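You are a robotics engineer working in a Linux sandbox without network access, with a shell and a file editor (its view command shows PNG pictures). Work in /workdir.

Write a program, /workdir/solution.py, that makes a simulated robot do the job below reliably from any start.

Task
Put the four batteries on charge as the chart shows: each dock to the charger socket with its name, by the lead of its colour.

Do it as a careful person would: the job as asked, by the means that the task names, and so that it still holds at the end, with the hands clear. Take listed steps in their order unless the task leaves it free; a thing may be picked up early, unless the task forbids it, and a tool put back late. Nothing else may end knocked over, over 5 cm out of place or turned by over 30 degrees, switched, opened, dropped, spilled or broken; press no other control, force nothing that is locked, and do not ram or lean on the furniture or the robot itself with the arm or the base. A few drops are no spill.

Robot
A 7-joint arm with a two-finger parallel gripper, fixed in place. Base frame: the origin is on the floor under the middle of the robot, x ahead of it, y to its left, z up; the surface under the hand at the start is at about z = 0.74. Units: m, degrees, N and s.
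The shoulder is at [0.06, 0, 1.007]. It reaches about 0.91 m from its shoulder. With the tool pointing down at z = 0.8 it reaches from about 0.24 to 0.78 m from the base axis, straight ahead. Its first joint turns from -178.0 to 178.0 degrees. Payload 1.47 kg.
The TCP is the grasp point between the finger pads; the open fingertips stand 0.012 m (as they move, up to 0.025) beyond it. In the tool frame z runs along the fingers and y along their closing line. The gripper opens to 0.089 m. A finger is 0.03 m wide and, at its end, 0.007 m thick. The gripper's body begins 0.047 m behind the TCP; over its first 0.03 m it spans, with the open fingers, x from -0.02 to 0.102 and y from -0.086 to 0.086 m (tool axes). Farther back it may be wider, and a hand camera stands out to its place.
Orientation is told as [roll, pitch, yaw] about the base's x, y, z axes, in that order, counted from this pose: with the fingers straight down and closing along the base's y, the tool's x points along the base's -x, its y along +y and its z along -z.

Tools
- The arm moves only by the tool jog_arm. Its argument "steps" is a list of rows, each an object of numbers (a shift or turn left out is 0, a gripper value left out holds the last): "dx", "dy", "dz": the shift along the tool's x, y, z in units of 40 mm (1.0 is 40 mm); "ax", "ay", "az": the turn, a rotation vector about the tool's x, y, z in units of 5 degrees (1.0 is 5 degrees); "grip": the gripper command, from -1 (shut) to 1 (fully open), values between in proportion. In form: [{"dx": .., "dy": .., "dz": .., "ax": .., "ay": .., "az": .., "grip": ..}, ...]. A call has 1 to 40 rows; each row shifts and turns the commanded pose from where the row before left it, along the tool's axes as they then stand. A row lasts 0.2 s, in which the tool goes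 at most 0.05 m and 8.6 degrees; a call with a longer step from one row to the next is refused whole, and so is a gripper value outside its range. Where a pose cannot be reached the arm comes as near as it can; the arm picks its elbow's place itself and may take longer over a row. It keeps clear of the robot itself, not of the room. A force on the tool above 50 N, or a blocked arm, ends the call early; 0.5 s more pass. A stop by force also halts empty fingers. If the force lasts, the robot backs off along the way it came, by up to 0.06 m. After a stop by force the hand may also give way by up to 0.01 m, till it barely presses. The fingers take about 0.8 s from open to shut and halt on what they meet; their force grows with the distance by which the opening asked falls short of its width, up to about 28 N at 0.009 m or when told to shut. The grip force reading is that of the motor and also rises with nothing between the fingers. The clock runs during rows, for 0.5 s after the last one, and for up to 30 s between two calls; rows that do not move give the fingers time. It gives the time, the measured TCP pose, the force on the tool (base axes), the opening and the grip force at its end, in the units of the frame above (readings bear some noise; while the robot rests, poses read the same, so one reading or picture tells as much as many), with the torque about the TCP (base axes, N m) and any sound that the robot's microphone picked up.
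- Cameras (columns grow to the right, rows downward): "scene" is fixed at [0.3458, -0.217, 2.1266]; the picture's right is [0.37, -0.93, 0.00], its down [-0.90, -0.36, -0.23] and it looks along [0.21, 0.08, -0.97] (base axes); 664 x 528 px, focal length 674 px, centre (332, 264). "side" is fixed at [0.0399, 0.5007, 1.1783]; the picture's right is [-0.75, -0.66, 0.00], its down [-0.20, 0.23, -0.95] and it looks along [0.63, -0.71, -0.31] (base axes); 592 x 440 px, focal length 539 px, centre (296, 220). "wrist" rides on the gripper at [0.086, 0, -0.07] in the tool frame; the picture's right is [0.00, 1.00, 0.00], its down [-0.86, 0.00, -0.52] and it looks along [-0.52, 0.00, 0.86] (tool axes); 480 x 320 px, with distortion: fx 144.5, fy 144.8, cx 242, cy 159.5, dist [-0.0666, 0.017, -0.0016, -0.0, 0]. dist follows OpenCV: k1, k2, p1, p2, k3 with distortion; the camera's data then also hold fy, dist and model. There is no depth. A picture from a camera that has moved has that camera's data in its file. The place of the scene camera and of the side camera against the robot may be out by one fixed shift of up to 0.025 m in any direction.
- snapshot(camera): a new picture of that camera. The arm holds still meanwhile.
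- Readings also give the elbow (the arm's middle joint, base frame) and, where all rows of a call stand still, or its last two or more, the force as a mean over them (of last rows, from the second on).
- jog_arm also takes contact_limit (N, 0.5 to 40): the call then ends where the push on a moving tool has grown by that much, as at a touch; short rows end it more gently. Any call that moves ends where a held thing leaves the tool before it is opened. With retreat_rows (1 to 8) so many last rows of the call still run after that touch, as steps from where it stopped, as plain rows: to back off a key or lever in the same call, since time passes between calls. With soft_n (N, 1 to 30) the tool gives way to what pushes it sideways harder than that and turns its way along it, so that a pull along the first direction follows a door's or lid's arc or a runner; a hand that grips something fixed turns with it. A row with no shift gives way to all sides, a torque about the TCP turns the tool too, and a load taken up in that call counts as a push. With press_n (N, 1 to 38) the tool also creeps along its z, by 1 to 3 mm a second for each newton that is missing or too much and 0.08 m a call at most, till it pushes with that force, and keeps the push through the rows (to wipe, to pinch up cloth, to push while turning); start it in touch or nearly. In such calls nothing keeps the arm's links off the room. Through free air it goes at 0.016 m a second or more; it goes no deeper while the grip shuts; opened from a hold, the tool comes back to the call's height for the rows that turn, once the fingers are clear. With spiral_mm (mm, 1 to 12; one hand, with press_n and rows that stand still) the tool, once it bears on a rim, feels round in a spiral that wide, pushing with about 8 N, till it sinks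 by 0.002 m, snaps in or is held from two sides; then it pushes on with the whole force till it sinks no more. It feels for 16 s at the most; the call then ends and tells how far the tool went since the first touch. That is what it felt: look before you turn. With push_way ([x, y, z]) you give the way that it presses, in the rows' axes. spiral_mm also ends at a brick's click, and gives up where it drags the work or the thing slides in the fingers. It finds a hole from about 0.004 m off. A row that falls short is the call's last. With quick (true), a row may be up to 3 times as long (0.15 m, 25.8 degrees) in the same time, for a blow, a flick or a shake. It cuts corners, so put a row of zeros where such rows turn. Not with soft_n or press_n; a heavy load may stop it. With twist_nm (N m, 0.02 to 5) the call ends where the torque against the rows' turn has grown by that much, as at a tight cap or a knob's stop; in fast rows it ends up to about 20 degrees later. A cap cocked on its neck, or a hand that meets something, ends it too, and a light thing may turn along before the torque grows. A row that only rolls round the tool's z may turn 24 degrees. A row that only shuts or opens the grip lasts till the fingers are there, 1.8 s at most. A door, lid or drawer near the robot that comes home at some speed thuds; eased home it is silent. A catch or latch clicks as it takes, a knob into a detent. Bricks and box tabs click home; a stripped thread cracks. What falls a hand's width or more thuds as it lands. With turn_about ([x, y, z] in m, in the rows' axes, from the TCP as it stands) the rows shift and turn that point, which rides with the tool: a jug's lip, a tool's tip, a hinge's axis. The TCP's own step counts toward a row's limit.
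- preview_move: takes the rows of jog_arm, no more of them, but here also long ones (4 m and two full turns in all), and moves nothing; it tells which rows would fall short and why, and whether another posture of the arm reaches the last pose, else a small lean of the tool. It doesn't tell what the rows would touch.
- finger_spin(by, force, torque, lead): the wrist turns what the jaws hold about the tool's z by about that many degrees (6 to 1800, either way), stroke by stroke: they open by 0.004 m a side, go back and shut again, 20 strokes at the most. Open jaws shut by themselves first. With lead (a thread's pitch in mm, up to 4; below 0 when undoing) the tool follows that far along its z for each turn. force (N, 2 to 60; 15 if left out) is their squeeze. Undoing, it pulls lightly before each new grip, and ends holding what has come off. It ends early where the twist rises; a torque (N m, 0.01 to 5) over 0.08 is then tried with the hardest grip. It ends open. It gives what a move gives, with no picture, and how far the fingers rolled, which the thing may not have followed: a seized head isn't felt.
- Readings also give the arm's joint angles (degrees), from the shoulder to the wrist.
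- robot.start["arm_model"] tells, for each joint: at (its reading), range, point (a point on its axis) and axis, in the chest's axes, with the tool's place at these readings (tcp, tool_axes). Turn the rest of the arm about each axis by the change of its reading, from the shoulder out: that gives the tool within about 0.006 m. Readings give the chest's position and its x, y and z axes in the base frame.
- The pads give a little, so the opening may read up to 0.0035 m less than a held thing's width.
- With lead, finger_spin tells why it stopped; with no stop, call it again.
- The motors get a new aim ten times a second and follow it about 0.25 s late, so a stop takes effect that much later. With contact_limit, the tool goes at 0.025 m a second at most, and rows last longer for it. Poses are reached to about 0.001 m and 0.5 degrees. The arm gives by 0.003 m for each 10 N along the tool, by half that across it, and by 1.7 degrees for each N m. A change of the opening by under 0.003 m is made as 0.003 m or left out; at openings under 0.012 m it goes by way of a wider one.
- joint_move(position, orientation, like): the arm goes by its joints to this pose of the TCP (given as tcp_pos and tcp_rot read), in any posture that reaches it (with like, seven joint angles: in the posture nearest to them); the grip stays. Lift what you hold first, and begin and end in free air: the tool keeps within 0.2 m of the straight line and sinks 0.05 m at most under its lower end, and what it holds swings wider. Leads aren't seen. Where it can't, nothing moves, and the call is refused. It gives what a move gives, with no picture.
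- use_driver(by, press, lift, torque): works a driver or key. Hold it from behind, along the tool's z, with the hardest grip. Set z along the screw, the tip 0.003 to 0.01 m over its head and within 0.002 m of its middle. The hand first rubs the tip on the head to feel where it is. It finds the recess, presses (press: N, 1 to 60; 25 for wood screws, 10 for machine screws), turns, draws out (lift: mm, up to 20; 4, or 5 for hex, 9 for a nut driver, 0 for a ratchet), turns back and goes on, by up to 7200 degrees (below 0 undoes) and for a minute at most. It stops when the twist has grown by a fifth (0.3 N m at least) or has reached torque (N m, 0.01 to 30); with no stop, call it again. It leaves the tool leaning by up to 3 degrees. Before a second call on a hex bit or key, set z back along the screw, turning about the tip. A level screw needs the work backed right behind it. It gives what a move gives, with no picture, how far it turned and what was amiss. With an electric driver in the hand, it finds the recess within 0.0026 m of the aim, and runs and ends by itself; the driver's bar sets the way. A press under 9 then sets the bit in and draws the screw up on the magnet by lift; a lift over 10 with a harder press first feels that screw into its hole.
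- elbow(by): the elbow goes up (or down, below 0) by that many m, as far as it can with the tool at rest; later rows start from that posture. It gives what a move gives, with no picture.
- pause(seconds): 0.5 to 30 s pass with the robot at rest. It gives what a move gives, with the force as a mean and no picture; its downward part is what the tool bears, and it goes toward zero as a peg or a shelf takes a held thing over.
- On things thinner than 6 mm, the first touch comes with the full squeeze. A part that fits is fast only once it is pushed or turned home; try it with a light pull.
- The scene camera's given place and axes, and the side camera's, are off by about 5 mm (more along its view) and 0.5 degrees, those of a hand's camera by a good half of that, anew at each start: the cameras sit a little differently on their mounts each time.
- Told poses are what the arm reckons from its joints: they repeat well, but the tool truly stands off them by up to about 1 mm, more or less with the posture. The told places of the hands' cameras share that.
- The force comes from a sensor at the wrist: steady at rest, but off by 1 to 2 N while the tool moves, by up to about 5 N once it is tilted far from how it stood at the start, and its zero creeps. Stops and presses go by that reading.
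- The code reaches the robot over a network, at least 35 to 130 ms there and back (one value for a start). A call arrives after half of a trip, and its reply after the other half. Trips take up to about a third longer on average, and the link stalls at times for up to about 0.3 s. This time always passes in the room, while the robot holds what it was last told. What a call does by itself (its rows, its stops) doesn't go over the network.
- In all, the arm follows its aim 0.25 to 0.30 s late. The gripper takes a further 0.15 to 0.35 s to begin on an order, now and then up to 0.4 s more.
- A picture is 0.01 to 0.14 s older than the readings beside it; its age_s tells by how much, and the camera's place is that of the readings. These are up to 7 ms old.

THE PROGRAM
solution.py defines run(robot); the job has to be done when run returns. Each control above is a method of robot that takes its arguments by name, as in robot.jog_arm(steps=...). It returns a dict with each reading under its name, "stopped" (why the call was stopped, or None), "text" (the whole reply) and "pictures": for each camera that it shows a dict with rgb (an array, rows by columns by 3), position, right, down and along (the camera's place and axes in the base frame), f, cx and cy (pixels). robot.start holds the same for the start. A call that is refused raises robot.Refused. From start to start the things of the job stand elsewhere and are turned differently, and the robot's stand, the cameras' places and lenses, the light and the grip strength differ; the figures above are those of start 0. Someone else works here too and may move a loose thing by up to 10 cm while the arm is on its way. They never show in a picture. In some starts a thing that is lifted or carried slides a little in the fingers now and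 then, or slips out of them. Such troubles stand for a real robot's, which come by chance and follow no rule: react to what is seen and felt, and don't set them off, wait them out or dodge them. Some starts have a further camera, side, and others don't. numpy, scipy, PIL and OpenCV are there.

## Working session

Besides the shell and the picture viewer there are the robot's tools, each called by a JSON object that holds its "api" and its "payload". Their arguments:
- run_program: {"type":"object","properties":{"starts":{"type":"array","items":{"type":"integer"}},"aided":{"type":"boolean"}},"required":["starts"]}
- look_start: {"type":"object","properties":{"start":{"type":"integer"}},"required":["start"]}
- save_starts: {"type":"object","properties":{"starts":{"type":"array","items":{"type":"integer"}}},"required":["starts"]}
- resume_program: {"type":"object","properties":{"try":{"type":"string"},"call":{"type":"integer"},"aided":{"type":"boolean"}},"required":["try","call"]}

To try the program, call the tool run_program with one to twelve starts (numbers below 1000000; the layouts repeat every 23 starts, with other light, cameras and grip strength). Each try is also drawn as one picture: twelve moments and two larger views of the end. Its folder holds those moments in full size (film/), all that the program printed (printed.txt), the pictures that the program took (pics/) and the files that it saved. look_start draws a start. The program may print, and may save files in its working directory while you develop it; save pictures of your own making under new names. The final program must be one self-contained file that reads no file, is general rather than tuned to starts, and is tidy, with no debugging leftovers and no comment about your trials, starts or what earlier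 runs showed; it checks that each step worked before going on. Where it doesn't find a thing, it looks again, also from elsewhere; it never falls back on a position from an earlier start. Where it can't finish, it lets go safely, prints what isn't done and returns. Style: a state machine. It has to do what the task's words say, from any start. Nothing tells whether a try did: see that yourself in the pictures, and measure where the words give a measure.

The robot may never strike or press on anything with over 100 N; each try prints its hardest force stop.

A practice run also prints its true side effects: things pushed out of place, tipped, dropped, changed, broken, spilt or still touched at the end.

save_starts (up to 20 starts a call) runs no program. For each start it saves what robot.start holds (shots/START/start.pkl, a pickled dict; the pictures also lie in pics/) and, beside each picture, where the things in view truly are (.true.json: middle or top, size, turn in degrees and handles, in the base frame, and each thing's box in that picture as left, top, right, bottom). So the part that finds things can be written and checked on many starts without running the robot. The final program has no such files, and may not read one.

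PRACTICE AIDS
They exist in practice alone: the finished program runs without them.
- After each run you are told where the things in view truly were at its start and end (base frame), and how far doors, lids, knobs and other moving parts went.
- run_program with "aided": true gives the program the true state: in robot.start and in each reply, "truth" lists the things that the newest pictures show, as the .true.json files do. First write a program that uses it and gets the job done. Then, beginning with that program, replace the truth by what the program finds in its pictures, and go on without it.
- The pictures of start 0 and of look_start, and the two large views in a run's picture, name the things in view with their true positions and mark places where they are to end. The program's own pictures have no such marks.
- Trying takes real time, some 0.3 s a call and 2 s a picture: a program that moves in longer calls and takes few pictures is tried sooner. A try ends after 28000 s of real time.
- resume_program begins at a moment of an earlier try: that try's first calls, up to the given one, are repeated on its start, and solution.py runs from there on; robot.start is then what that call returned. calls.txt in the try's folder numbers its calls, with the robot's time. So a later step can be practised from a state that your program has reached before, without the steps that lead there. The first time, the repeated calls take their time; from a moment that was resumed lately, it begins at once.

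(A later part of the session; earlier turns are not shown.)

```bash
cd /workdir && head -c 29000 src/e_job*
```

```text
# --------------------------------------------------------------------------------------------- job

FIRST_LOOKS = [(0.5, 0.0, 0.96), (0.47, 0.08, 0.99), (0.47, -0.08, 0.99), (0.52, 0.0, 0.93)]
SURVEY_LOOKS = [(-0.19, 0.0, 0.17, 17), (-0.26, 0.08, 0.15, 0), (-0.26, -0.08, 0.15, 0),
                (-0.16, -0.14, 0.13, 10), (-0.16, 0.14, 0.13, 10)]
AIMS = [(0, 0), (0, 0.004), (0, -0.004), (0.003, 0), (-0.003, 0),
        (0.003, 0.004), (-0.003, 0.004), (0.003, -0.004), (-0.003, -0.004)]
AIM_HIGH, PUSH_STEP, RIM_DEPTH = 0.002, 0.002, 0.0032
ROCK_FORCE, MAX_PUSH = 15.0, 34.0
MIN_WIDTH, FLAT_WIDTH, MAX_WIDTH = 0.011, 0.0145, 0.0195
MAX_GAP, MAX_SLIDE, EDGE_BLOOM = 0.0025, 0.0022, 0.0014
MAX_SETBACKS, MAX_STAGINGS, MAX_SURVEYS = 14, 3, 80


class Job:
    """The state machine. Each state is a method that returns the next state, or None at the end.

    prepare -> find_station -> survey -> choose -> approach -> grasp -> carry -> insert -> verify -> survey
    choose and approach go to relocate when a lead has to be moved clear first, carry and insert go to put_down
    when they fail, verify goes to reseat when a plug is not home, and survey ends by inspect -> finish.
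    """

    def __init__(self, robot):
        self.arm = Arm(robot)
        self.mount = self.wood = self.station = None
        self.leads, self.views, self.table = [], [], None
        self.lead = self.socket = self.plug = self.grip = self.transfer = None
        self.held = self.first_shift = None
        self.station_looks, self.surveys = iter(FIRST_LOOKS), 0

    # Helpers

    @property
    def taken(self):
        return [y for lead in self.leads for y in lead.seated]

    @property
    def todo(self):
        return [lead for lead in self.leads if lead.open_sockets and lead.setbacks < MAX_SETBACKS]

    def pose(self, x, y, z, tilt=TILT):
        """The tool facing the station, at a place in the station's frame."""
        return Frame(self.station.to_base([x, y, z]), hand(self.station.heading, tilt))

    def look(self):
        return self.arm.look(self.mount, self.wood)

    def travel(self, pose):
        """Goes to a pose over everything that lies on the table, turning the hand where there is room."""
        ends = [frame.at_height(max(frame.origin[2] - TABLE, TRAVEL_Z)) for frame in (self.arm.tool, pose)]
        turns = [turning_place(self.station, end) for end in ends if abs(wrap(end.heading - self.station.heading)) > 5]
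        return self.arm.move(ends[0], *turns, ends[1], pose)

    def lying_on(self, lead):
        """The colours of the other leads that lie on this one."""
        return set().union(*(self.table.lying_on(plug) for plug in lead.plugs)) - {lead.colour}

    def in_the_way(self, lead):
        """The loose leads to move before this one is taken up, the topmost first. It may be one of them itself."""
        tangled = self.lying_on(lead) if lead.seated else self.table.touching(lead.colour)
        found = [other for other in self.todo if other.blocks(lead) or other.colour in tangled] + [lead] * bool(tangled)
        return sorted((other for other in found if other.plugs and not other.seated and other.stagings < MAX_STAGINGS),
                      key=lambda other: len(self.lying_on(other)))

    def next_end(self, lead):
        """The plug and socket to join next: the end that leads the way there, and so that the cable gets no loop."""
        if lead.seated:
            return lead.plugs[0], lead.open_sockets[0]
        if len(lead.plugs) == 1:
            return lead.plugs[0], lead.sockets[int(self.table.curl(lead.plugs[0]) > 0)]
        plugs = sorted(lead.plugs, key=lambda plug: self.table.curl(plug) + 300 * plug.frame.origin[1])
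        end = int(np.mean(lead.sockets) > np.mean(lead.places, axis=0)[1])
        return plugs[end], lead.sockets[end]

    def take(self, grip, play):
        """Comes down to within some play of a grip and shuts the jaws. Tells whether the fingers got there."""
        arm = self.arm
        arm.jaws(grip.opening)
        if not self.travel(grip.pose.raised(0.025)):
            return False
        rest = arm.force
        arm.move(grip.pose, contact_limit=4)
        if np.linalg.norm(arm.tool.origin - grip.pose.origin) > play or np.linalg.norm(arm.force - rest) > 12:
            return False
        arm.jaws(0)
        return True

    def take_plug(self):
        """Takes the chosen plug by its body. Tells whether it is seen to sit in the fingers as it should."""
        self.first_shift = None
        if self.take(self.grip, 0.0035):
            self.held = self.plug.frame.from_base(self.arm.tool.origin) * [1, 0, 1]
            self.first_shift = self.held_shift()
        note("held", self.first_shift, self.arm.opening)
        pinched = self.arm.opening > FLAT_WIDTH and self.grip.clutter > MAX_CLUTTER
        return self.first_shift is not None and abs(self.first_shift - EDGE_BLOOM) < 1.5 * MAX_SLIDE and not pinched

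    def let_go(self):
        """Opens the jaws a little and draws the fingers straight out."""
        arm = self.arm
        arm.jaws(max(arm.opening + 0.01, 0.02) if arm.grip == -1 else arm.opening)
        arm.move(arm.tool.moved([0, 0, -0.04]))
        arm.jaws(NARROW_OPENING)
        self.held = None

    def setback(self):
        self.lead.setbacks += 1
        return self.survey

    def held_shift(self):
        """How far the plug lies, along its length, from where it is thought to be held; None if it is not seen."""
        if not MIN_WIDTH < self.arm.opening < MAX_WIDTH:
            return None
        plug = Frame(self.arm.tool.origin, self.arm.tool.axes @ hand(0).T).moved(-self.held)
        return find_end(self.look(), self.lead.colour, plug, 1)

    def holding(self, plug):
        """The tool's pose that brings the held plug into this frame."""
        return Frame(plug.to_base(self.held), plug.axes @ hand(0))

    def aiming(self, back, side, up):
        """The tool's pose with the pin's tip at an offset from the socket's mouth, allowing for the arm's sag."""
        return self.holding(self.station.moved([-PIN_TIP - back, self.socket + side, SOCKET_Z + AIM_HIGH + up]))

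    def push(self, entry):
        """Pushes on from the pose of first touch, and draws back unless it snaps. Tells "home", "rim" or "stuck"."""
        arm, way = self.arm, self.station.axes[:, 0]
        arm.move(Frame(entry.origin - 0.003 * way, entry.axes), step=0.005)
        start, rest, pushed, outcome = arm.tool.origin, arm.force, 0.0, None
        arm.snapped = False
        trace = []  # dev
        while outcome is None:
            arm.nudge(PUSH_STEP * way)
            pushed += PUSH_STEP
            trace.append(f"{(arm.tool.origin - entry.origin) @ way * 1000:.1f}:{(rest - arm.force) @ way:.0f}")  # dev
            if not arm.snapped and (rest - arm.force) @ way > ROCK_FORCE:
                arm.rock(self.station.to_base([0, self.socket, SOCKET_Z]))
                trace.append("R")  # dev
            depth, force = (arm.tool.origin - entry.origin) @ way, (rest - arm.force) @ way
            if arm.snapped:
                outcome = "home"
            elif force > ROCK_FORCE + 4 * self.lead.jams and depth < RIM_DEPTH:
                outcome = "rim"
            elif force > MAX_PUSH or pushed > 0.032 or arm.opening < MIN_WIDTH:
                outcome = "stuck"
        note("push", self.lead.colour, self.socket, outcome, *trace, arm.force - rest)
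        arm.nudge(way * ((arm.tool.origin - start) @ way - pushed if outcome == "home" else -pushed))
        return outcome

    def gap_before(self, lead, socket):
        """Goes before a socket and sees how far the lead's plug stands off the face; None if it is not there."""
        self.travel(self.pose(-0.1, socket, TRAVEL_Z))
        gap = seat_gap(self.look(), self.station, lead.colour, socket)
        note("gap", lead.colour, socket, gap)
        return gap

    # States

    def prepare(self):
        """Turns the hand so that its camera is on the far side, by the way that unwinds the wrist."""
        arm = self.arm
        middle = np.array([0.42, np.clip(arm.tool.origin[1], -0.1, 0.1), 1.03])
        arm.move(Frame(middle, arm.tool.axes @ turn("z", -np.sign(arm.joints[6]) * 90)))
        first = Frame(np.array(FIRST_LOOKS[0]), hand(0, 25))
        arm.move(first)
        arm.settle(first)
        return self.find_station

    def find_station(self):
        """Finds the station, fits the camera's mount on it, and reads which socket belongs to which dock."""
        arm, place = self.arm, next(self.station_looks, None)
        if place is None:
            return self.finish
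        arm.move(Frame(np.array(place), hand(0, 25)))
        arm.jaws(FULL_OPENING)
        views = [arm.look()]
        mount = views[0].mount = rough_mount(views[0])
        self.station = rough_station(views[0])
        if self.station is None:
            return self.find_station
        arm.move(self.pose(-0.14, place[1] / 4, 0.13, tilt=22))
        views.append(arm.look(mount))
        arm.jaws(NARROW_OPENING)
        for y in (-0.12, 0, 0.12):
            arm.move(self.pose(-0.125, y + place[1] / 4, 0.07))
            views.append(arm.look(mount))
        fit = adjust(views, mount, rough_station(views[3]) or self.station)
        if fit is None:
            return self.find_station
        self.mount, self.station = fit
        self.wood = wood_colour(views[0], self.station)
        for view in views:
            view.wood = self.wood
        wiring = read_station(views, self.station)
        note("station", self.station.origin, self.station.heading, wiring)
        if wiring is None:
            return self.find_station
        self.leads = [Lead(colour, self.station, sorted(sockets)) for colour, sockets in wiring.items()]
        return self.survey

    def survey(self):
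        """Maps the table and finds the loose plugs, from more places while some are missing."""
        self.surveys += 1
        self.travel(self.pose(*SURVEY_LOOKS[0]))
        self.arm.settle(self.pose(*SURVEY_LOOKS[0]))
        if not self.todo or self.surveys > MAX_SURVEYS:
            return self.inspect
        self.views, found = [], {lead.colour: [] for lead in self.todo}
        for place in SURVEY_LOOKS:
            if self.views:
                self.travel(self.pose(*place))
            self.views.append(self.look())
            for lead in self.todo:
                found[lead.colour] += find_plugs(self.views[-1], self.station, lead.colour, self.taken)
                best = distinct(found[lead.colour])[:len(lead.open_sockets)]
                lead.plugs = [plug for plug in best if plug.sure] or best[:1]
            if len(self.views) > 2 and all(sum(plug.sure for plug in lead.plugs) == len(lead.open_sockets)
                                           for lead in self.todo):
                break
        self.table = Table(self.views, self.station, self.taken)
        note("survey", len(self.views), {l.colour: [(*self.station.from_base(p.frame.origin)[:2], p.frame.heading, p.match, self.table.curl(p)) for p in l.plugs] for l in self.todo})
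        for lead in self.todo:
            for socket in lead.open_sockets:
                if seat_gap(self.views[0], self.station, lead.colour, socket) is not None:
                    self.lead, self.socket = lead, socket
                    return self.verify
        return self.choose

    def choose(self):
        """Picks the next plug and socket, or a lead that has to be pulled out of the way first."""
        def rank(lead):
            return (lead.setbacks // 5, len(lead.open_sockets), len(self.in_the_way(lead)),
                    -max(x for x, _ in lead.places))

        seen = [lead for lead in self.todo if lead.plugs]
        if not seen:
            for lead in self.todo:
                lead.setbacks += 5
            return self.survey
        lead = min(seen, key=rank)
        note("touch", {l.colour: (self.table.touching(l.colour), self.lying_on(l)) for l in seen if self.table.touching(l.colour) or self.lying_on(l)})
        for other in self.in_the_way(lead):
            other.stagings += 1
            places = lead_places(self.table, other)
            plans = (plan_transfer(self.table, other, plugs, span, CABLE_LENGTH / 2, places)
                     for span in ((0.11, 0.17), (0.05, 0.17)) for plugs in (other.plugs, other.plugs[::-1]))
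            self.transfer = next(filter(None, plans), None)
            note("stage", other.colour, "for", lead.colour, self.transfer is not None)
            if self.transfer:
                self.lead = other
                return self.relocate
        self.lead = lead
        self.plug, self.socket = self.next_end(lead)
        return self.approach

    def approach(self):
        """Looks at the chosen plug from near by and decides whether it can be taken as it lies."""
        lead = self.lead
        x, y, _ = self.station.from_base(self.plug.frame.origin)
        share = ramp(x, -0.24, -0.12)
        near, far = self.pose(min(x - 0.04 - 0.025 * share, -0.07), y, 0.085, TILT * share), self.pose(*SURVEY_LOOKS[0])
        poses = (near.toward(far, step) for step in np.arange(0, 1, 0.05))
        self.travel(next((pose for pose in poses if self.table.is_clear(pose)), far))
        view = self.look()
        found = [plug for plug in find_plugs(view, self.station, lead.colour, self.taken)
                 if plug.sure and np.linalg.norm(plug.frame.origin - self.plug.frame.origin) < 0.015]
        if not found and self.plug.sure and lead.misses == 0:
            note("approach: not found", lead.colour)
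            lead.misses += 1
            return self.setback()
        self.table, self.grip = Table(self.views + [view], self.station, self.taken), None
        if found:
            self.plug = min(found, key=lambda plug: np.linalg.norm(plug.frame.origin - self.plug.frame.origin))
            self.grip = plan_grip(view, self.table, self.plug)
        winding = lead.winding(self.plug.frame)
        note("approach", lead.colour, self.socket, self.station.from_base(self.plug.frame.origin)[:2], "winding", winding, self.plug.match, self.grip and (self.grip.clutter, self.grip.opening))
        if (self.grip and self.grip.clutter < lead.tolerance and lead.misses < 2
                and (abs(winding) < 180 or lead.setbacks > 3)):
            return self.grasp
        places = plug_places(self.table, lead, self.plug.frame.origin)
        self.transfer = plan_transfer(self.table, lead, [self.plug], (0.02, 0.15), 0.03, places)
        note("tow", self.transfer is not None)
        if self.transfer is None:
            return self.grasp if self.grip else self.setback()
        lead.setbacks += 1
        return self.relocate

    def relocate(self):
        """Lifts a lead by its cable, so that it hangs free of the others, and lays it down elsewhere."""
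        arm, grip, path = self.arm, self.transfer.grip, self.transfer.path
        note("relocate", self.lead.colour, self.station.from_base(grip.pose.origin), grip.pose.heading, grip.clutter, "top", path[0].origin[2] - TABLE, "to", self.station.from_base(path[-1].origin), path[-1].heading)
        taken = self.take(grip, 0.007) and 0.0008 < arm.opening < 0.005
        note("taken", taken, arm.opening)
        arrived = taken and arm.move(*path[:2], contact_limit=5)
        dev_shots(arm)  # dev
        arrived = arrived and arm.move(*path[2:], contact_limit=5)
        if taken and not arrived and arm.opening > 0.0008:
            arm.move(arm.tool.at_height(path[-1].origin[2] - TABLE), contact_limit=4)
        self.let_go()
        if arrived:
            self.lead.misses = 0
            return self.survey
        self.lead.bad_grips.append(grip.pose.to_base([0, 0, FINGER_TIP]))
        return self.setback()

    def grasp(self):
        """Takes the plug from the table."""
        if self.take_plug():
            self.lead.misses = 0
            return self.carry
        self.lead.misses += 1
        self.let_go()
        return self.setback()

    def carry(self):
        """Brings the plug before its socket and checks that it has not slid in the fingers."""
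        arm = self.arm
        lifted, before = arm.tool.at_height(0.085), self.aiming(0.03, 0, 0.025)
        turned = turning_place(self.station, lifted.toward(before, 0.35).at_height(0.085))
        arrived = arm.move(lifted, turned, before, self.aiming(0.01, 0, 0), contact_limit=7)
        shift = self.held_shift()
        note("carried", arrived, shift, arm.opening)
        firm = shift is not None and abs(shift - self.first_shift) < MAX_SLIDE
        return self.insert if arrived and firm else self.put_down

    def insert(self):
        """Pushes the plug home, aiming a little to the sides when its pin meets the socket's rim."""
        for side, up in AIMS:
            outcome = self.push(self.aiming(0, side, up))
            if outcome == "home":
                self.lead.seated.add(self.socket)
                self.let_go()
                return self.verify
            if outcome == "stuck" or self.arm.opening < MIN_WIDTH:
                break
        self.arm.move(self.aiming(0.03, side, up), contact_limit=20)
        self.lead.jams += 1
        return self.put_down

    def put_down(self):
        """Lays the plug on a free place, so that it can be taken anew."""
        arm = self.arm
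        if arm.opening > 0.002:
            lifted = turning_place(self.station, arm.tool.at_height(0.085))
            places = plug_places(self.table, self.lead, arm.tool.origin)
            arm.move(lifted, *[self.holding(place).at_height(0.085) for place in places[:1]], contact_limit=7)
            arm.move(arm.tool.at_height(PLUG_HALF[2] + self.held[2]), contact_limit=3)
        note("put down", self.lead.colour)
        self.let_go()
        return self.setback()

    def verify(self):
        """Looks whether the plug is home. It counts as such only if it has also been heard to snap in."""
        gap = self.gap_before(self.lead, self.socket)
        if gap is not None and gap < MAX_GAP and self.socket in self.lead.seated:
            return self.survey
        self.lead.seated.discard(self.socket)
        if gap is None:
            return self.setback()
        self.plug = Plug(self.lead.colour, socket_frame(self.station, self.socket).moved([-gap, 0, 0]), 1.0)
        return self.reseat

    def reseat(self):
        """Takes a plug that sticks in its socket without being home, to draw it back and push it in anew."""
        pose = grip_pose(self.plug.frame.to_base([GRIP_BACK, 0, 0]), self.station.heading, TILT)
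        self.grip = Grip(pose.raised(SOCKET_Z - PLUG_HALF[2]), 0.022, 0.0)
        self.lead.setbacks += 1
        if self.take_plug():
            return self.insert
        self.let_go()
        return self.survey

    def inspect(self):
        """Looks at every plug that was put in once more, and from close by at those that do not seem home."""
        def home(gap):
            return gap is not None and gap < MAX_GAP

        gaps = {}
        for sockets in (DOCKS[:2], PORTS, DOCKS[2:]):
            self.travel(self.pose(-0.1, sockets.mean(), TRAVEL_Z))
            view = self.look()
            gaps |= {y: seat_gap(view, self.station, lead.colour, y)
                     for lead in self.leads for y in lead.seated if y in sockets}
        note("inspect", gaps)
        for lead in self.leads:
            lead.seated = {y for y in lead.seated if home(gaps[y]) or home(self.gap_before(lead, y))}
        return self.survey if self.todo and self.surveys <= MAX_SURVEYS else self.finish

    def finish(self):
        """Takes the empty hand away and tells what is not done."""
        if not self.leads:
            print("Not done: the charging station could not be found or read, so no dock is connected.")
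            return None
        if self.held is not None:
            self.put_down()
        self.travel(self.pose(-0.22, 0, 0.22))
        missing = ", ".join(lead.colour for lead in self.leads if lead.open_sockets)
        print(f"Not done: these leads are not connected: {missing}." if missing else "All four docks are connected.")
        return None


def run(robot):
    job = Job(robot)
    state = job.prepare
    while state:
        try:
            state = state()
        except robot.Refused as refusal:
            print(f"The robot refused a move: {refusal}")
            state = None if state == job.finish else job.finish
```

```bash
cd /workdir && cat src/z_dev.py dev/brief.sh dev/at.py dev/notes.py; ls runs
```

```text
# ---- development wrapper
import pickle as _pk, sys as _sys
_LOG = []; _F = []
def _fmt(a):
    if isinstance(a, (float, np.floating)): return f"{a:.4g}"
    if isinstance(a, dict): return "{" + " ".join(f"{k}:{_fmt(v)}" for k, v in a.items()) + "}"
    if isinstance(a, (list, tuple, set, np.ndarray)): return "[" + " ".join(_fmt(v) for v in a) + "]"
    return str(a)
def note(*a):
    _F.append(" ".join(_fmt(x) for x in a))
class _Proxy:
    def __init__(s, robot): s._r = robot; s.start = robot.start; s.Refused = robot.Refused; s.n = 0; s.last = robot.start
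    def __getattr__(s, name):
        def call(**kw):
            f = _sys._getframe(1); names = []
            while f and len(names) < 4: names.append(f.f_code.co_name); f = f.f_back
            r = getattr(s._r, name)(**kw); s.n += 1
            who = "<".join(names[:3])
            if name == "snapshot":
                k = s.last
                _LOG.append(dict(tag=f"{s.n} {names[2]}", cam=kw["camera"], pic=r["pictures"][kw["camera"]], p=np.array(k["tcp_pos"]), R=turn("xyz", k["tcp_rot"]) @ np.diag([-1., 1, -1]), w=k["width"], truth=r.get("truth"), n=s.n))
                note(f"#{s.n} pic {len(_LOG)-1}", who)
            elif "tcp_pos" in r:
                s.last = r
                heard = [l for l in r["text"].split("\n") if "heard" in l or "first touch" in l]
                note(f"#{s.n}", names[0], f"t{r['time']:.0f}", r["tcp_pos"], r["tcp_rot"], "F", r["contact_force"], "w", r["width"], r["finger_force"], "q", [int(q) for q in r["joint angles"]] + [round(r["elbow"][1], 2)], r["stopped"] or "", *heard)
            return r
        return call
_run = run
def run(robot):
    try:
        _run(_Proxy(robot))
    finally:
        open("notes.txt", "w").write("\n".join(_F) + "\n")
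        _pk.dump(_LOG, open("log.pkl", "wb"))

def dev_shots(arm):
    if "side" in arm.robot.start["pictures"]: arm.robot.snapshot(camera="side")
    arm.robot.snapshot(camera="wrist")
#!/bin/bash
python3 /workdir/dev/notes.py $1 | grep -v "^(.*) held 0.00[0123]\|^(.*) held .*e-17\|^(.*) carried True [0-9]\|^(.*) gap .* -\?0.00[01]\|^(.*) gap .*e-17\|^(.*) taken True\|snap\|tow True" | sed -E 's/([0-9]\.[0-9]{3})[0-9]+/\1/g; s/the commanded pose.*//; s/stopped in row//' | cut -c1-${2:-190}
# at.py RUN:call,... scale ncols [crop]: the picture taken at or before each call
import pickle,sys,cv2,numpy as np
ims=[]; sc=float(sys.argv[2]); nc=int(sys.argv[3]); crop=[int(v) for v in sys.argv[4].split(',')] if len(sys.argv)>4 else [0,0,480,250]
for part in sys.argv[1].split('+'):
    run,calls=part.split(':'); L=pickle.load(open(f'/workdir/runs/{run}/log.pkl','rb'))
    for c in calls.split(','):
        i=max(i for i,l in enumerate(L) if l['n']<=int(c))
        im=cv2.resize(L[i]['pic']['rgb'][crop[1]:crop[3],crop[0]:crop[2]],None,fx=sc,fy=sc,interpolation=cv2.INTER_CUBIC)
        cv2.putText(im,f"{run[9:]}: {L[i]['tag']} ({i})",(5,im.shape[0]-8),0,0.55,(255,255,255),2); ims.append(im)
H,W=ims[0].shape[:2]; out=np.zeros((H*((len(ims)+nc-1)//nc),W*nc,3),np.uint8)
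for k,im in enumerate(ims): out[k//nc*H:k//nc*H+H,k%nc*W:k%nc*W+W]=im
cv2.imwrite('/workdir/tmp/sheet.png',out[...,::-1])
import sys,re
# compact view of notes.txt: notes.py RUN [from to]
L=open(sys.argv[1]+'/notes.txt').read().split('\n'); lo,hi=(int(sys.argv[2]),int(sys.argv[3])) if len(sys.argv)>3 else (None,None); n=0
for l in L:
    m=re.match(r'#(\d+)',l)
    if m: n=int(m.group(1))
    if lo is not None:
        if lo<=n<=hi: print(re.sub(r' q \[[^\]]*\]','',l)[:330] if len(sys.argv)<5 else l)
    elif not m and not l.startswith('survey'): print(f'({n})',l[:200])
    elif m and ' pic ' not in l and (not re.search(r'q \[[^\]]*\] *$',l)): print(re.sub(r' q \[[^\]]*\]','',l)[:300])
003_start0
004_start0
005_start0
006_start0
006_start1
006_start10
006_start11
006_start2
006_start3
006_start4
006_start5
006_start6
006_start7
006_start8
006_start9
007_start0
007_start1
007_start7
008_start0
009_start0
010_start0
010_start4
010_start9
011_start0
012_start0
013_start0
014_start12
014_start17
014_start2
014_start9
015_start9
016_start0
```

{"api": "run_program", "payload": {"starts": [17,12,2,13], "aided": true}}

```text
start 17: the program ran to its end; ended at 1381 s after 678 calls; force stops 0; side effects: none; picture: runs/017_start17/film.png
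truly, at the start (base frame, m): red lead middle [0.522, -0.216, 0.743]; red plug middle [0.604, -0.146, 0.746], turned -67.0 degrees; red plug middle [0.628, -0.202, 0.747], turned -67.0 degrees; blue lead middle [0.562, 0.154, 0.743]; blue plug middle [0.667, 0.133, 0.746], turned -118.0 degrees; blue plug middle [0.64, 0.08, 0.746], turned -118.0 degrees; yellow lead middle [0.549, -0.238, 0.744]; yellow plug middle [0.663, -0.251, 0.746], turned -109.0 degrees; yellow plug middle [0.626, -0.306, 0.746], turned -111.0 degrees; green lead middle [0.481, -0.01, 0.743]; green plug middle [0.586, -0.031, 0.746], turned -117.0 degrees; green plug middle [0.559, -0.084, 0.746], turned -117.0 degrees; orange t-shirt middle [0.557, 0.274, 0.777], its own corners (two of the hem, then the upper outer ends) [[0.577, 0.219, 0.743], [0.54, 0.273, 0.741], [0.574, 0.367, 0.741], [0.607, 0.295, 0.741]], the middle of its top edge [0.574, 0.313, 0.793], 17% lying open
truly, at the end (base frame, m): red lead middle [0.605, 0.047, 0.76]; red plug middle [0.701, 0.128, 0.776], turned -91.0 degrees; red plug middle [0.702, -0.03, 0.776], turned -90.0 degrees; blue lead middle [0.604, -0.035, 0.757]; blue plug middle [0.7, 0.039, 0.776], turned -89.0 degrees; blue plug middle [0.701, -0.109, 0.776], turned -91.0 degrees; yellow lead middle [0.621, -0.143, 0.766]; yellow plug middle [0.701, -0.219, 0.776], turned -90.0 degrees; yellow plug middle [0.701, -0.07, 0.776], turned 176.0 degrees; green lead middle [0.57, -0.31, 0.751]; green plug middle [0.576, -0.19, 0.747], turned -29.0 degrees; green plug middle [0.701, -0.307, 0.776], turned -90.0 degrees; orange t-shirt middle [0.557, 0.274, 0.777], its own corners (two of the hem, then the upper outer ends) [[0.577, 0.219, 0.743],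 [0.54, 0.273, 0.741], [0.574, 0.367, 0.741], [0.607, 0.295, 0.741]], the middle of its top edge [0.574, 0.313, 0.793], 17% lying open
Not done: these leads are not connected: green.

start 12: the program ran to its end; ended at 625 s after 346 calls; force stops 0; side effects: none; picture: runs/017_start12/film.png
truly, at the start (base frame, m): red lead middle [0.543, -0.131, 0.743]; red plug middle [0.643, -0.089, 0.746], turned -83.0 degrees; red plug middle [0.65, -0.149, 0.746], turned -83.0 degrees; blue lead middle [0.487, 0.115, 0.743]; blue plug middle [0.595, 0.113, 0.746], turned -107.0 degrees; blue plug middle [0.577, 0.056, 0.747], turned -107.0 degrees; yellow lead middle [0.563, -0.321, 0.743]; yellow plug middle [0.669, -0.3, 0.746], turned -95.0 degrees; yellow plug middle [0.663, -0.359, 0.746], turned -95.0 degrees; green lead middle [0.57, 0.032, 0.743]; green plug middle [0.657, 0.098, 0.746], turned -100.0 degrees; green plug middle [0.646, 0.039, 0.746], turned -100.0 degrees; orange t-shirt middle [0.557, 0.274, 0.777], its own corners (two of the hem, then the upper outer ends) [[0.577, 0.219, 0.743], [0.54, 0.273, 0.741], [0.574, 0.367, 0.741], [0.607, 0.295, 0.741]], the middle of its top edge [0.574, 0.313, 0.793], 17% lying open
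truly, at the end (base frame, m): red lead middle [0.605, 0.05, 0.759]; red plug middle [0.7, 0.127, 0.776], turned -90.0 degrees; red plug middle [0.702, -0.03, 0.776], turned -90.0 degrees; blue lead middle [0.604, -0.038, 0.76]; blue plug middle [0.701, 0.039, 0.776], turned -90.0 degrees; blue plug middle [0.701, -0.11, 0.776], turned -91.0 degrees; yellow lead middle [0.605, -0.146, 0.758]; yellow plug middle [0.701, -0.07, 0.776], turned -89.0 degrees; yellow plug middle [0.702, -0.219, 0.776], turned -90.0 degrees; green lead middle [0.614, -0.223, 0.765]; green plug middle [0.702, -0.306, 0.776], turned -91.0 degrees; green plug middle [0.701, -0.15, 0.777], turned 90.0 degrees; orange t-shirt middle [0.557, 0.274, 0.777], its own corners (two of the hem, then the upper outer ends) [[0.577, 0.219, 0.743], [0.54, 0.273, 0.741], [0.574, 0.367, 0.741], [0.607, 0.295, 0.741]], the middle of its top edge [0.574, 0.313, 0.793], 17% lying open
All four docks are connected.

start 2: the program ran to its end; ended at 982 s after 545 calls; force stops 0; side effects: none; picture: runs/017_start2/film.png
truly, at the start (base frame, m): red lead middle [0.5, -0.128, 0.743]; red plug middle [0.606, -0.115, 0.747], turned -102.0 degrees; red plug middle [0.597, -0.174, 0.746], turned -100.0 degrees; blue lead middle [0.532, 0.113, 0.743]; blue plug middle [0.639, 0.119, 0.746], turned -103.0 degrees; blue plug middle [0.625, 0.06, 0.746], turned -103.0 degrees; yellow lead middle [0.565, -0.28, 0.743]; yellow plug middle [0.673, -0.271, 0.746], turned -102.0 degrees; yellow plug middle [0.661, -0.33, 0.746], turned -102.0 degrees; green lead middle [0.569, -0.065, 0.744]; green plug middle [0.642, 0.016, 0.746], turned -58.0 degrees; green plug middle [0.671, -0.036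, 0.746], turned -57.0 degrees; orange t-shirt middle [0.557, 0.274, 0.777], its own corners (two of the hem, then the upper outer ends) [[0.577, 0.219, 0.743], [0.54, 0.273, 0.741], [0.574, 0.367, 0.741], [0.607, 0.295, 0.741]], the middle of its top edge [0.574, 0.313, 0.793], 17% lying open
truly, at the end (base frame, m): red lead middle [0.604, 0.051, 0.76]; red plug middle [0.701, 0.127, 0.776], turned -90.0 degrees; red plug middle [0.7, -0.03, 0.777], turned -90.0 degrees; blue lead middle [0.604, -0.035, 0.757]; blue plug middle [0.701, 0.039, 0.775], turned -89.0 degrees; blue plug middle [0.701, -0.109, 0.776], turned -91.0 degrees; yellow lead middle [0.604, -0.144, 0.759]; yellow plug middle [0.7, -0.07, 0.776], turned -90.0 degrees; yellow plug middle [0.701, -0.219, 0.776], turned -90.0 degrees; green lead middle [0.387, -0.017, 0.758]; green plug middle [0.484, -0.014, 0.749], turned -173.0 degrees; green plug middle [0.492, -0.031, 0.748], turned 168.0 degrees; orange t-shirt middle [0.557, 0.274, 0.777], its own corners (two of the hem, then the upper outer ends) [[0.577, 0.219, 0.743], [0.54, 0.273, 0.741], [0.574, 0.367, 0.741], [0.607, 0.295, 0.741]], the middle of its top edge [0.574, 0.313, 0.793], 17% lying open
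Not done: these leads are not connected: green.

start 13: the program ran to its end; ended at 748 s after 410 calls; force stops 0; side effects: none; picture: runs/017_start13/film.png
truly, at the start (base frame, m): red lead middle [0.556, -0.157, 0.743]; red plug middle [0.664, -0.146, 0.746], turned -101.0 degrees; red plug middle [0.653, -0.205, 0.746], turned -101.0 degrees; blue lead middle [0.523, 0.087, 0.743]; blue plug middle [0.63, 0.1, 0.746], turned -99.0 degrees; blue plug middle [0.621, 0.041, 0.746], turned -99.0 degrees; yellow lead middle [0.463, -0.191, 0.744]; yellow plug middle [0.563, -0.151, 0.747], turned -85.0 degrees; yellow plug middle [0.569, -0.212, 0.746], turned -84.0 degrees; green lead middle [0.53, -0.009, 0.743]; green plug middle [0.637, -0.008, 0.746], turned -106.0 degrees; green plug middle [0.621, -0.066, 0.746], turned -106.0 degrees
truly, at the end (base frame, m): red lead middle [0.605, 0.047, 0.76]; red plug middle [0.7, 0.127, 0.776], turned -89.0 degrees; red plug middle [0.701, -0.03, 0.777], turned -90.0 degrees; blue lead middle [0.604, -0.032, 0.76]; blue plug middle [0.701, 0.039, 0.776], turned -90.0 degrees; blue plug middle [0.701, -0.11, 0.776], turned -91.0 degrees; yellow lead middle [0.621, -0.145, 0.769]; yellow plug middle [0.702, -0.219, 0.776], turned -90.0 degrees; yellow plug middle [0.701, -0.07, 0.776], turned -115.0 degrees; green lead middle [0.606, -0.231, 0.758]; green plug middle [0.702, -0.15, 0.776], turned -89.0 degrees; green plug middle [0.702, -0.307, 0.776], turned -90.0 degrees; orange t-shirt middle [0.557, 0.274, 0.777], its own corners (two of the hem, then the upper outer ends) [[0.577, 0.219, 0.743], [0.54, 0.273, 0.741], [0.575, 0.366, 0.741], [0.607, 0.295, 0.741]], the middle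 of its top edge [0.574, 0.313, 0.793], 17% lying open
All four docks are connected.
```

```bash
cd /workdir && dev/brief.sh runs/017_start17 170
```

```text
(15) station [0.716 -0.087 0.740] 0.104 {red:[0.217 0.06] blue:[0.129 -0.02] yellow:[-0.129 0.02] green:[-0.217 -0.06]}
(22) touch {red:[[yellow] [yellow]] yellow:[[red] [red]]}
(22) stage green for blue True
(22) relocate green [-0.295 0.087 0.025] -64.98 1.555 top 0.236 to [-0.373 -0.01 0.027] -44.87
(40) touch {red:[[yellow] [yellow]] yellow:[[red] [red]]}
(42) approach blue -0.02 [-0.075 0.169] winding -28.28 1.072 [0 0.028]
(58) push blue -0.02 home -0.8:-0 0.1:2 1.1:6 3.2:4 3.8:8 5.0:10 6.5:11 8.6:11 [-11 0.2 0.8]
(70) touch {red:[[yellow] [yellow]] yellow:[[red] [red]]}
(72) approach blue 0.129 [-0.055 0.193] winding 52.36 1.054 [0 0.028]
#75 move t151 [0.652 0.093 0.77] [-0.4 20 -127.5] F [0 0.7 0.4] w 0.026 0.1  1: the force on the tool changed by as much as was asked; 
(81) put down blue
(91) touch {red:[[yellow] [yellow]] yellow:[[red] [red]]}
(93) approach blue 0.129 [-0.079 0.139] winding 44.18 1.061 [0 0.028]
(112) push blue 0.129 home -1.8:0 0.1:1 1.0:3 1.7:6 2.9:7 4.0:12 4.6:15 R 6.1:16 R 8.4:16 [-16 -1.1 4.7]
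(124) touch {red:[[yellow] [yellow]] yellow:[[red] [red]]}
(124) stage red for yellow True
(124) relocate red [-0.260 -0.143 0.025] -88.4 5.106 top 0.251 to [-0.385 0.14 0.027] -108.3
(142) touch {}
(144) approach yellow 0.02 [-0.050 -0.151] winding -12.32 1.049 None
(144) relocate yellow [-0.112 -0.138 0.025] -6.212 0.018 top 0.151 to [-0.163 -0.15 0.027] 6.248
#147 move t309 [0.604 -0.225 0.766] [-0.3 -0.2 173.9] F [-0.3 0.6 0.7] w 0.022 0  1: the force on the tool changed by as much as was asked; 
(161) touch {}
(163) approach yellow 0.02 [-0.095 -0.211] winding -20.84 1.06 [13.69 0.028]
(181) push yellow 0.02 home -1.6:-0 0.3:3 1.2:4 1.9:7 2.9:9 3.9:11 4.5:16 R 7.2:14 8.8:14 [-14.4 0.3 3.2]
(194) touch {yellow:[[blue] []]}
(196) approach yellow -0.129 [-0.077 -0.079] winding -66.26 1.066 [0 0.028]
(213) push yellow -0.129 home -1.5:0 0.1:2 1.0:4 1.9:6 3.0:8 3.5:11 4.2:15 5.2:19 R [-10.8 0.4 1.2]
(225) touch {}
(227) approach green -0.217 [-0.219 -0.061] winding -19.8 1.026 [1.166 0.028]
(243) push green -0.217 home -1.2:0 0.0:2 0.8:4 2.2:5 3.2:8 4.0:11 6.0:12 7.7:12 [-11.6 2.8 2.3]
(255) touch {}
(257) approach green -0.06 [-0.186 -0.004] winding 89.2 0.998 [0 0.028]
#260 move t508 [0.529 -0.104 0.769] [-0.1 19.8 -90.4] F [0.1 0.7 0.1] w 0.026 0.2  1: the force on the tool changed by as much as was asked; 
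(262) held 0.004 0.013
(266) put down green
(275) touch {}
(277) approach green -0.06 [-0.189 -0.089] winding 71.69 1.004 [0.003 0.028]
#280 move t555 [0.523 -0.190 0.769] [0.2 20.2 -107.8] F [0.5 0.7 0.3] w 0.026 0.1  1: the force on the tool changed by as much as was asked; 
(286) put down green
(295) touch {}
(297) approach green -0.06 [-0.138 -0.100] winding 62.06 1.063 [0.334 0.028]
(306) put down green
(315) touch {}
(317) approach green -0.06 [-0.189 -0.090] winding 71.14 1.004 [0 0.028]
#326 move t665 [0.571 -0.199 0.771] [0.1 19.9 -118.3] F [0.1 0.6 0.6] w 0.013 27.9  2: the force on the tool changed by as much as was asked; 
(326) put down green
(335) touch {}
(337) approach green -0.06 [-0.138 -0.100] winding 61.44 1.063 [0.004 0.028]
(346) put down green
(356) touch {}
(358) approach red 0.06 [-0.222 0.111] winding 14.16 1.021 [0.252 0.028]
#361 move t734 [0.480 0.020 0.769] [0.1 19.8 -166] F [0 0.4 0.5] w 0.027 0  1: the force on the tool changed by as much as was asked; 
(376) push red 0.06 home -1.0:0 -0.3:3 1.1:5 1.7:8 2.5:10 3.1:12 3.6:16 R 6.7:14 8.1:17 [-17 0.5 4.8]
(389) touch {red:[[blue] []]}
(391) approach red 0.217 [-0.215 0.218] winding 87.46 0.965 [0 0.028]
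(396) held 0.005 0.013
(405) touch {red:[[blue] []]}
(407) approach red 0.217 [-0.215 0.218] winding 87.88 0.966 [0 0.028]
(412) held 0.005 0.013
(422) touch {red:[[blue] []]}
(424) approach red 0.217 [-0.214 0.218] winding 88.78 0.966 [0 0.028]
(424) relocate red [-0.215 0.165 0.025] -85.12 0 top 0.141 to [-0.189 0.130 0.027] -105.4
#427 move t849 [0.5 0.077 0.766] [0 0 95.1] F [-0.2 0 0.5] w 0.021 0.6  1: the force on the tool changed by as much as was asked; 
(441) touch {red:[[blue] []]}
(443) approach red 0.217 [-0.173 0.182] winding 74.18 0.999 [0 0.028]
(452) put down red
(461) touch {red:[[blue] []]}
(463) approach red 0.217 [-0.078 0.18] winding 41.14 1.044 [0 0.028]
(481) push red 0.217 home -1.6:-0 -0.4:3 0.5:5 1.6:7 2.4:8 3.2:12 3.9:16 R 6.3:15 R [-9.5 -1.6 2.3]
(494) touch {}
(496) approach green -0.06 [-0.189 -0.090] winding 71.36 1 [0.011 0.028]
#505 move t1010 [0.570 -0.199 0.770] [-0.1 20.1 -118.9] F [-0.1 0.2 0.5] w 0.013 28  2: the force on the tool changed by as much as was asked; 
(505) put down green
(515) touch {}
(517) approach green -0.06 [-0.139 -0.099] winding 61.8 1.062 [0.370 0.028]
#520 move t1034 [0.570 -0.198 0.769] [-0.1 19.9 -118] F [0.3 0.5 0.9] w 0.027 0  1: the force on the tool changed by as much as was asked; 
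(526) put down green
(535) touch {}
(537) approach green -0.06 [-0.188 -0.089] winding 71.02 1.004 [0.002 0.028]
(546) put down green
(555) touch {}
(557) approach green -0.06 [-0.138 -0.100] winding 62.36 1.066 [0.003 0.028]
#566 move t1142 [0.521 -0.192 0.771] [0 19.9 -109.6] F [-0.1 0.3 0.4] w 0.013 27.8  2: the force on the tool changed by as much as was asked; 
(566) put down green
(575) touch {}
(577) approach green -0.06 [-0.188 -0.090] winding 72.01 0.997 [0 0.028]
(586) put down green
(595) touch {}
(597) approach green -0.06 [-0.139 -0.099] winding 61.93 1.063 [0.591 0.028]
#600 move t1209 [0.571 -0.198 0.769] [0.3 19.9 -117.7] F [0.2 0.2 0.5] w 0.026 0.1  1: the force on the tool changed by as much as was asked; 
(604) carried True -0.000 0.012
#606 move t1230 [0.522 -0.190 0.773] [0.3 20.2 -109.2] F [0 0.4 0.6] w 0.013 27.9  2: the force on the tool changed by as much as was asked; 
(606) put down green
(615) touch {}
(617) approach green -0.06 [-0.188 -0.089] winding 73.18 0.999 [0 0.028]
(626) put down green
(635) touch {}
(637) approach green -0.06 [-0.139 -0.100] winding 62.05 1.064 [0.144 0.028]
#640 move t1297 [0.571 -0.199 0.769] [0.1 20 -117.8] F [0.1 0.1 0.6] w 0.026 0  1: the force on the tool changed by as much as was asked; 
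(644) carried True -0.000 0.013
(646) put down green
(656) touch {}
(658) approach green -0.06 [-0.188 -0.090] winding 70.66 0.997 [0.048 0.028]
(667) put down green
(677) inspect {0.217:0.001 0.129:0.001 0.06:0.000 -0.02:0.000 0.02:0.000 -0.129:0.001 -0.217:0.001}
(678) 
```

```bash
cd /workdir && dev/brief.sh runs/017_start2 170
```

```text
(14) station [0.715 -0.089 0.739] -0.019 {red:[0.217 0.06] blue:[0.129 -0.02] yellow:[-0.129 0.02] green:[-0.217 -0.06]}
(21) touch {red:[[green] [green]] yellow:[[green red] []] green:[[red] [red]]}
(21) stage red for blue True
(21) relocate red [-0.263 -0.004 0.026] 13.83 4.354 top 0.241 to [-0.378 0.1 0.028] 32.65
(39) touch {}
(39) stage green for yellow True
(39) relocate green [-0.227 0.003 0.026] 7.932 0.225 top 0.236 to [-0.373 -0.08 0.028] -14.22
(57) touch {red:[[green yellow] [green yellow]] yellow:[[green red] []] green:[[yellow red] []]}
(59) approach blue -0.02 [-0.089 0.149] winding -12.44 1.072 [0 0.028]
(75) push blue -0.02 home -0.9:0 0.1:2 1.2:3 1.6:7 3.9:7 4.5:9 5.5:13 8.4:9 [-9.3 -0.1 -0.2]
(91) touch {red:[[blue] []] blue:[[red] []]}
(93) approach blue 0.129 [-0.078 0.190] winding 55.68 1.055 [0 0.028]
(109) push blue 0.129 home -0.9:0 0.3:2 1.2:3 2.5:6 3.6:8 4.0:11 4.9:14 8.2:12 [-11.8 -0.5 3]
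(125) touch {red:[[green blue] []] green:[[red] []]}
(127) approach yellow 0.02 [-0.042 -0.182] winding -9.783 1.04 None
(127) relocate yellow [-0.100 -0.170 0.029] -3.803 0.000 top 0.144 to [-0.139 -0.150 0.031] 8.128
(148) touch {red:[[blue] []] green:[[red] []]}
(150) approach yellow 0.02 [-0.079 -0.146] winding 1.365 1.023 [61.98 0.028]
(150) relocate yellow [-0.132 -0.147 0.026] 7.345 0 top 0.141 to [-0.153 -0.1 0.028] 7.134
(171) touch {red:[[green blue] []] green:[[red] []]}
(173) approach yellow 0.02 [-0.100 -0.093] winding 7.246 1.026 [22.28 0.028]
(190) push yellow 0.02 home -1.2:-0 0.2:2 1.3:5 2.0:7 3.3:9 4.0:11 4.8:14 5.7:19 R [-11.6 -0.1 1.7]
(206) touch {red:[[green blue] []] yellow:[[blue] []] green:[[red] []]}
(208) approach yellow -0.129 [-0.082 -0.201] winding -60.7 1.065 [0 0.028]
(224) push yellow -0.129 home -1.8:-0 0.6:0 1.7:3 2.5:4 4.2:6 5.1:8 5.6:10 9.5:8 [-8.1 1.4 0.8]
(240) touch {red:[[blue] []] green:[[red] []]}
(240) stage red for red True
(240) relocate red [-0.363 0.091 0.026] 65.17 4.712 top 0.276 to [-0.385 0.14 0.028] 77.92
(257) touch {}
(259) approach red 0.217 [-0.213 0.172] winding -1.825 1.038 [0.166 0.028]
(275) push red 0.217 home -1.5:0 0.2:1 1.4:3 3.0:4 4.1:6 5.0:9 6.8:10 8.2:10 [-10.3 -1.3 1.8]
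(288) touch {red:[[blue] []]}
(290) approach red 0.06 [-0.187 0.065] winding -47.06 1.036 [49.47 0.025]
(290) relocate red [-0.217 0.108 0.026] -71.08 0 top 0.141 to [-0.139 0.095 0.028] -58.22
(307) touch {red:[[blue] []]}
(309) approach red 0.06 [-0.109 0.051] winding -57.65 1.069 [0 0.028]
(326) push red 0.06 home -1.1:-0 0.8:1 1.9:3 3.5:5 4.4:8 5.1:10 5.9:13 7.5:14 8.4:17 [-17 0.3 5.2]
(338) touch {}
(340) approach green -0.217 [-0.306 0.031] winding 169.1 0.732 None
(340) tow False
(346) touch {}
(348) approach green -0.217 [-0.236 0.014] winding 62.06 0.996 [239.7 0.019]
(348) tow False
#351 move t646 [0.472 -0.086 0.778] [0.3 19.9 -117.8] F [0.2 0 1.2] w 0.019 0.1  1: the force on the tool changed by as much as was asked; 
(351) held None 0.019
(360) touch {}
(362) approach green -0.217 [-0.328 0.036] winding -3.934 0.679 [2.171 0.028]
(366) held None 0.002
(376) touch {}
(378) approach green -0.217 [-0.299 0.029] winding 168.3 0.756 None
(378) tow False
(384) touch {}
(386) approach green -0.217 [-0.235 0.009] winding -28.91 1.006 [228.5 0.022]
(386) relocate green [-0.313 0.030 0.026] -4.925 2.598 top 0.171 to [-0.313 -0.04 0.028] 10.4
(403) touch {}
(405) approach green -0.217 [-0.368 -0.049] winding 4.971 0.698 [0 0.028]
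(409) held None 0.002
(418) touch {green:[[yellow] []]}
(418) stage green for green True
(418) relocate green [-0.394 -0.050 0.026] 7.312 0.345 top 0.236 to [-0.373 -0.14 0.028] -1.048
(435) touch {}
(437) approach green -0.217 [-0.217 -0.129] winding 6.477 1.025 [298.6 0.019]
(437) relocate green [-0.290 -0.133 0.026] 0.456 44.04 top 0.161 to [-0.303 -0.09 0.028] -2.207
(454) touch {}
(456) approach: not found green
(462) touch {}
(464) approach green -0.217 [-0.277 -0.090] winding 179 0.723 None
(464) tow False
(470) touch {}
(472) approach green -0.217 [-0.231 -0.085] winding 6.016 1.029 [294 0.025]
(472) relocate green [-0.289 -0.088 0.026] -0.004 5.88 top 0.146 to [-0.288 -0.04 0.028] -2.888
(489) touch {}
(491) approach: not found green
(497) touch {}
(499) approach green -0.217 [-0.232 -0.032] winding 7.876 1.037 [269.9 0.019]
(499) relocate green [-0.284 -0.037 0.026] 1.856 4.098 top 0.141 to [-0.283 0.02 0.028] -3.094
(516) touch {}
(518) approach: not found green
(524) touch {}
(526) approach green -0.217 [-0.230 0.026] winding 6.11 1.028 [277.6 0.019]
(526) relocate green [-0.283 0.023 0.026] 0.090 1.463 top 0.141 to [-0.283 0.07 0.028] -3.002
(544) inspect {0.217:0.000 0.129:0.001 0.06:0.000 -0.02:0.001 0.02:0.001 -0.129:0.000}
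(545) 
```

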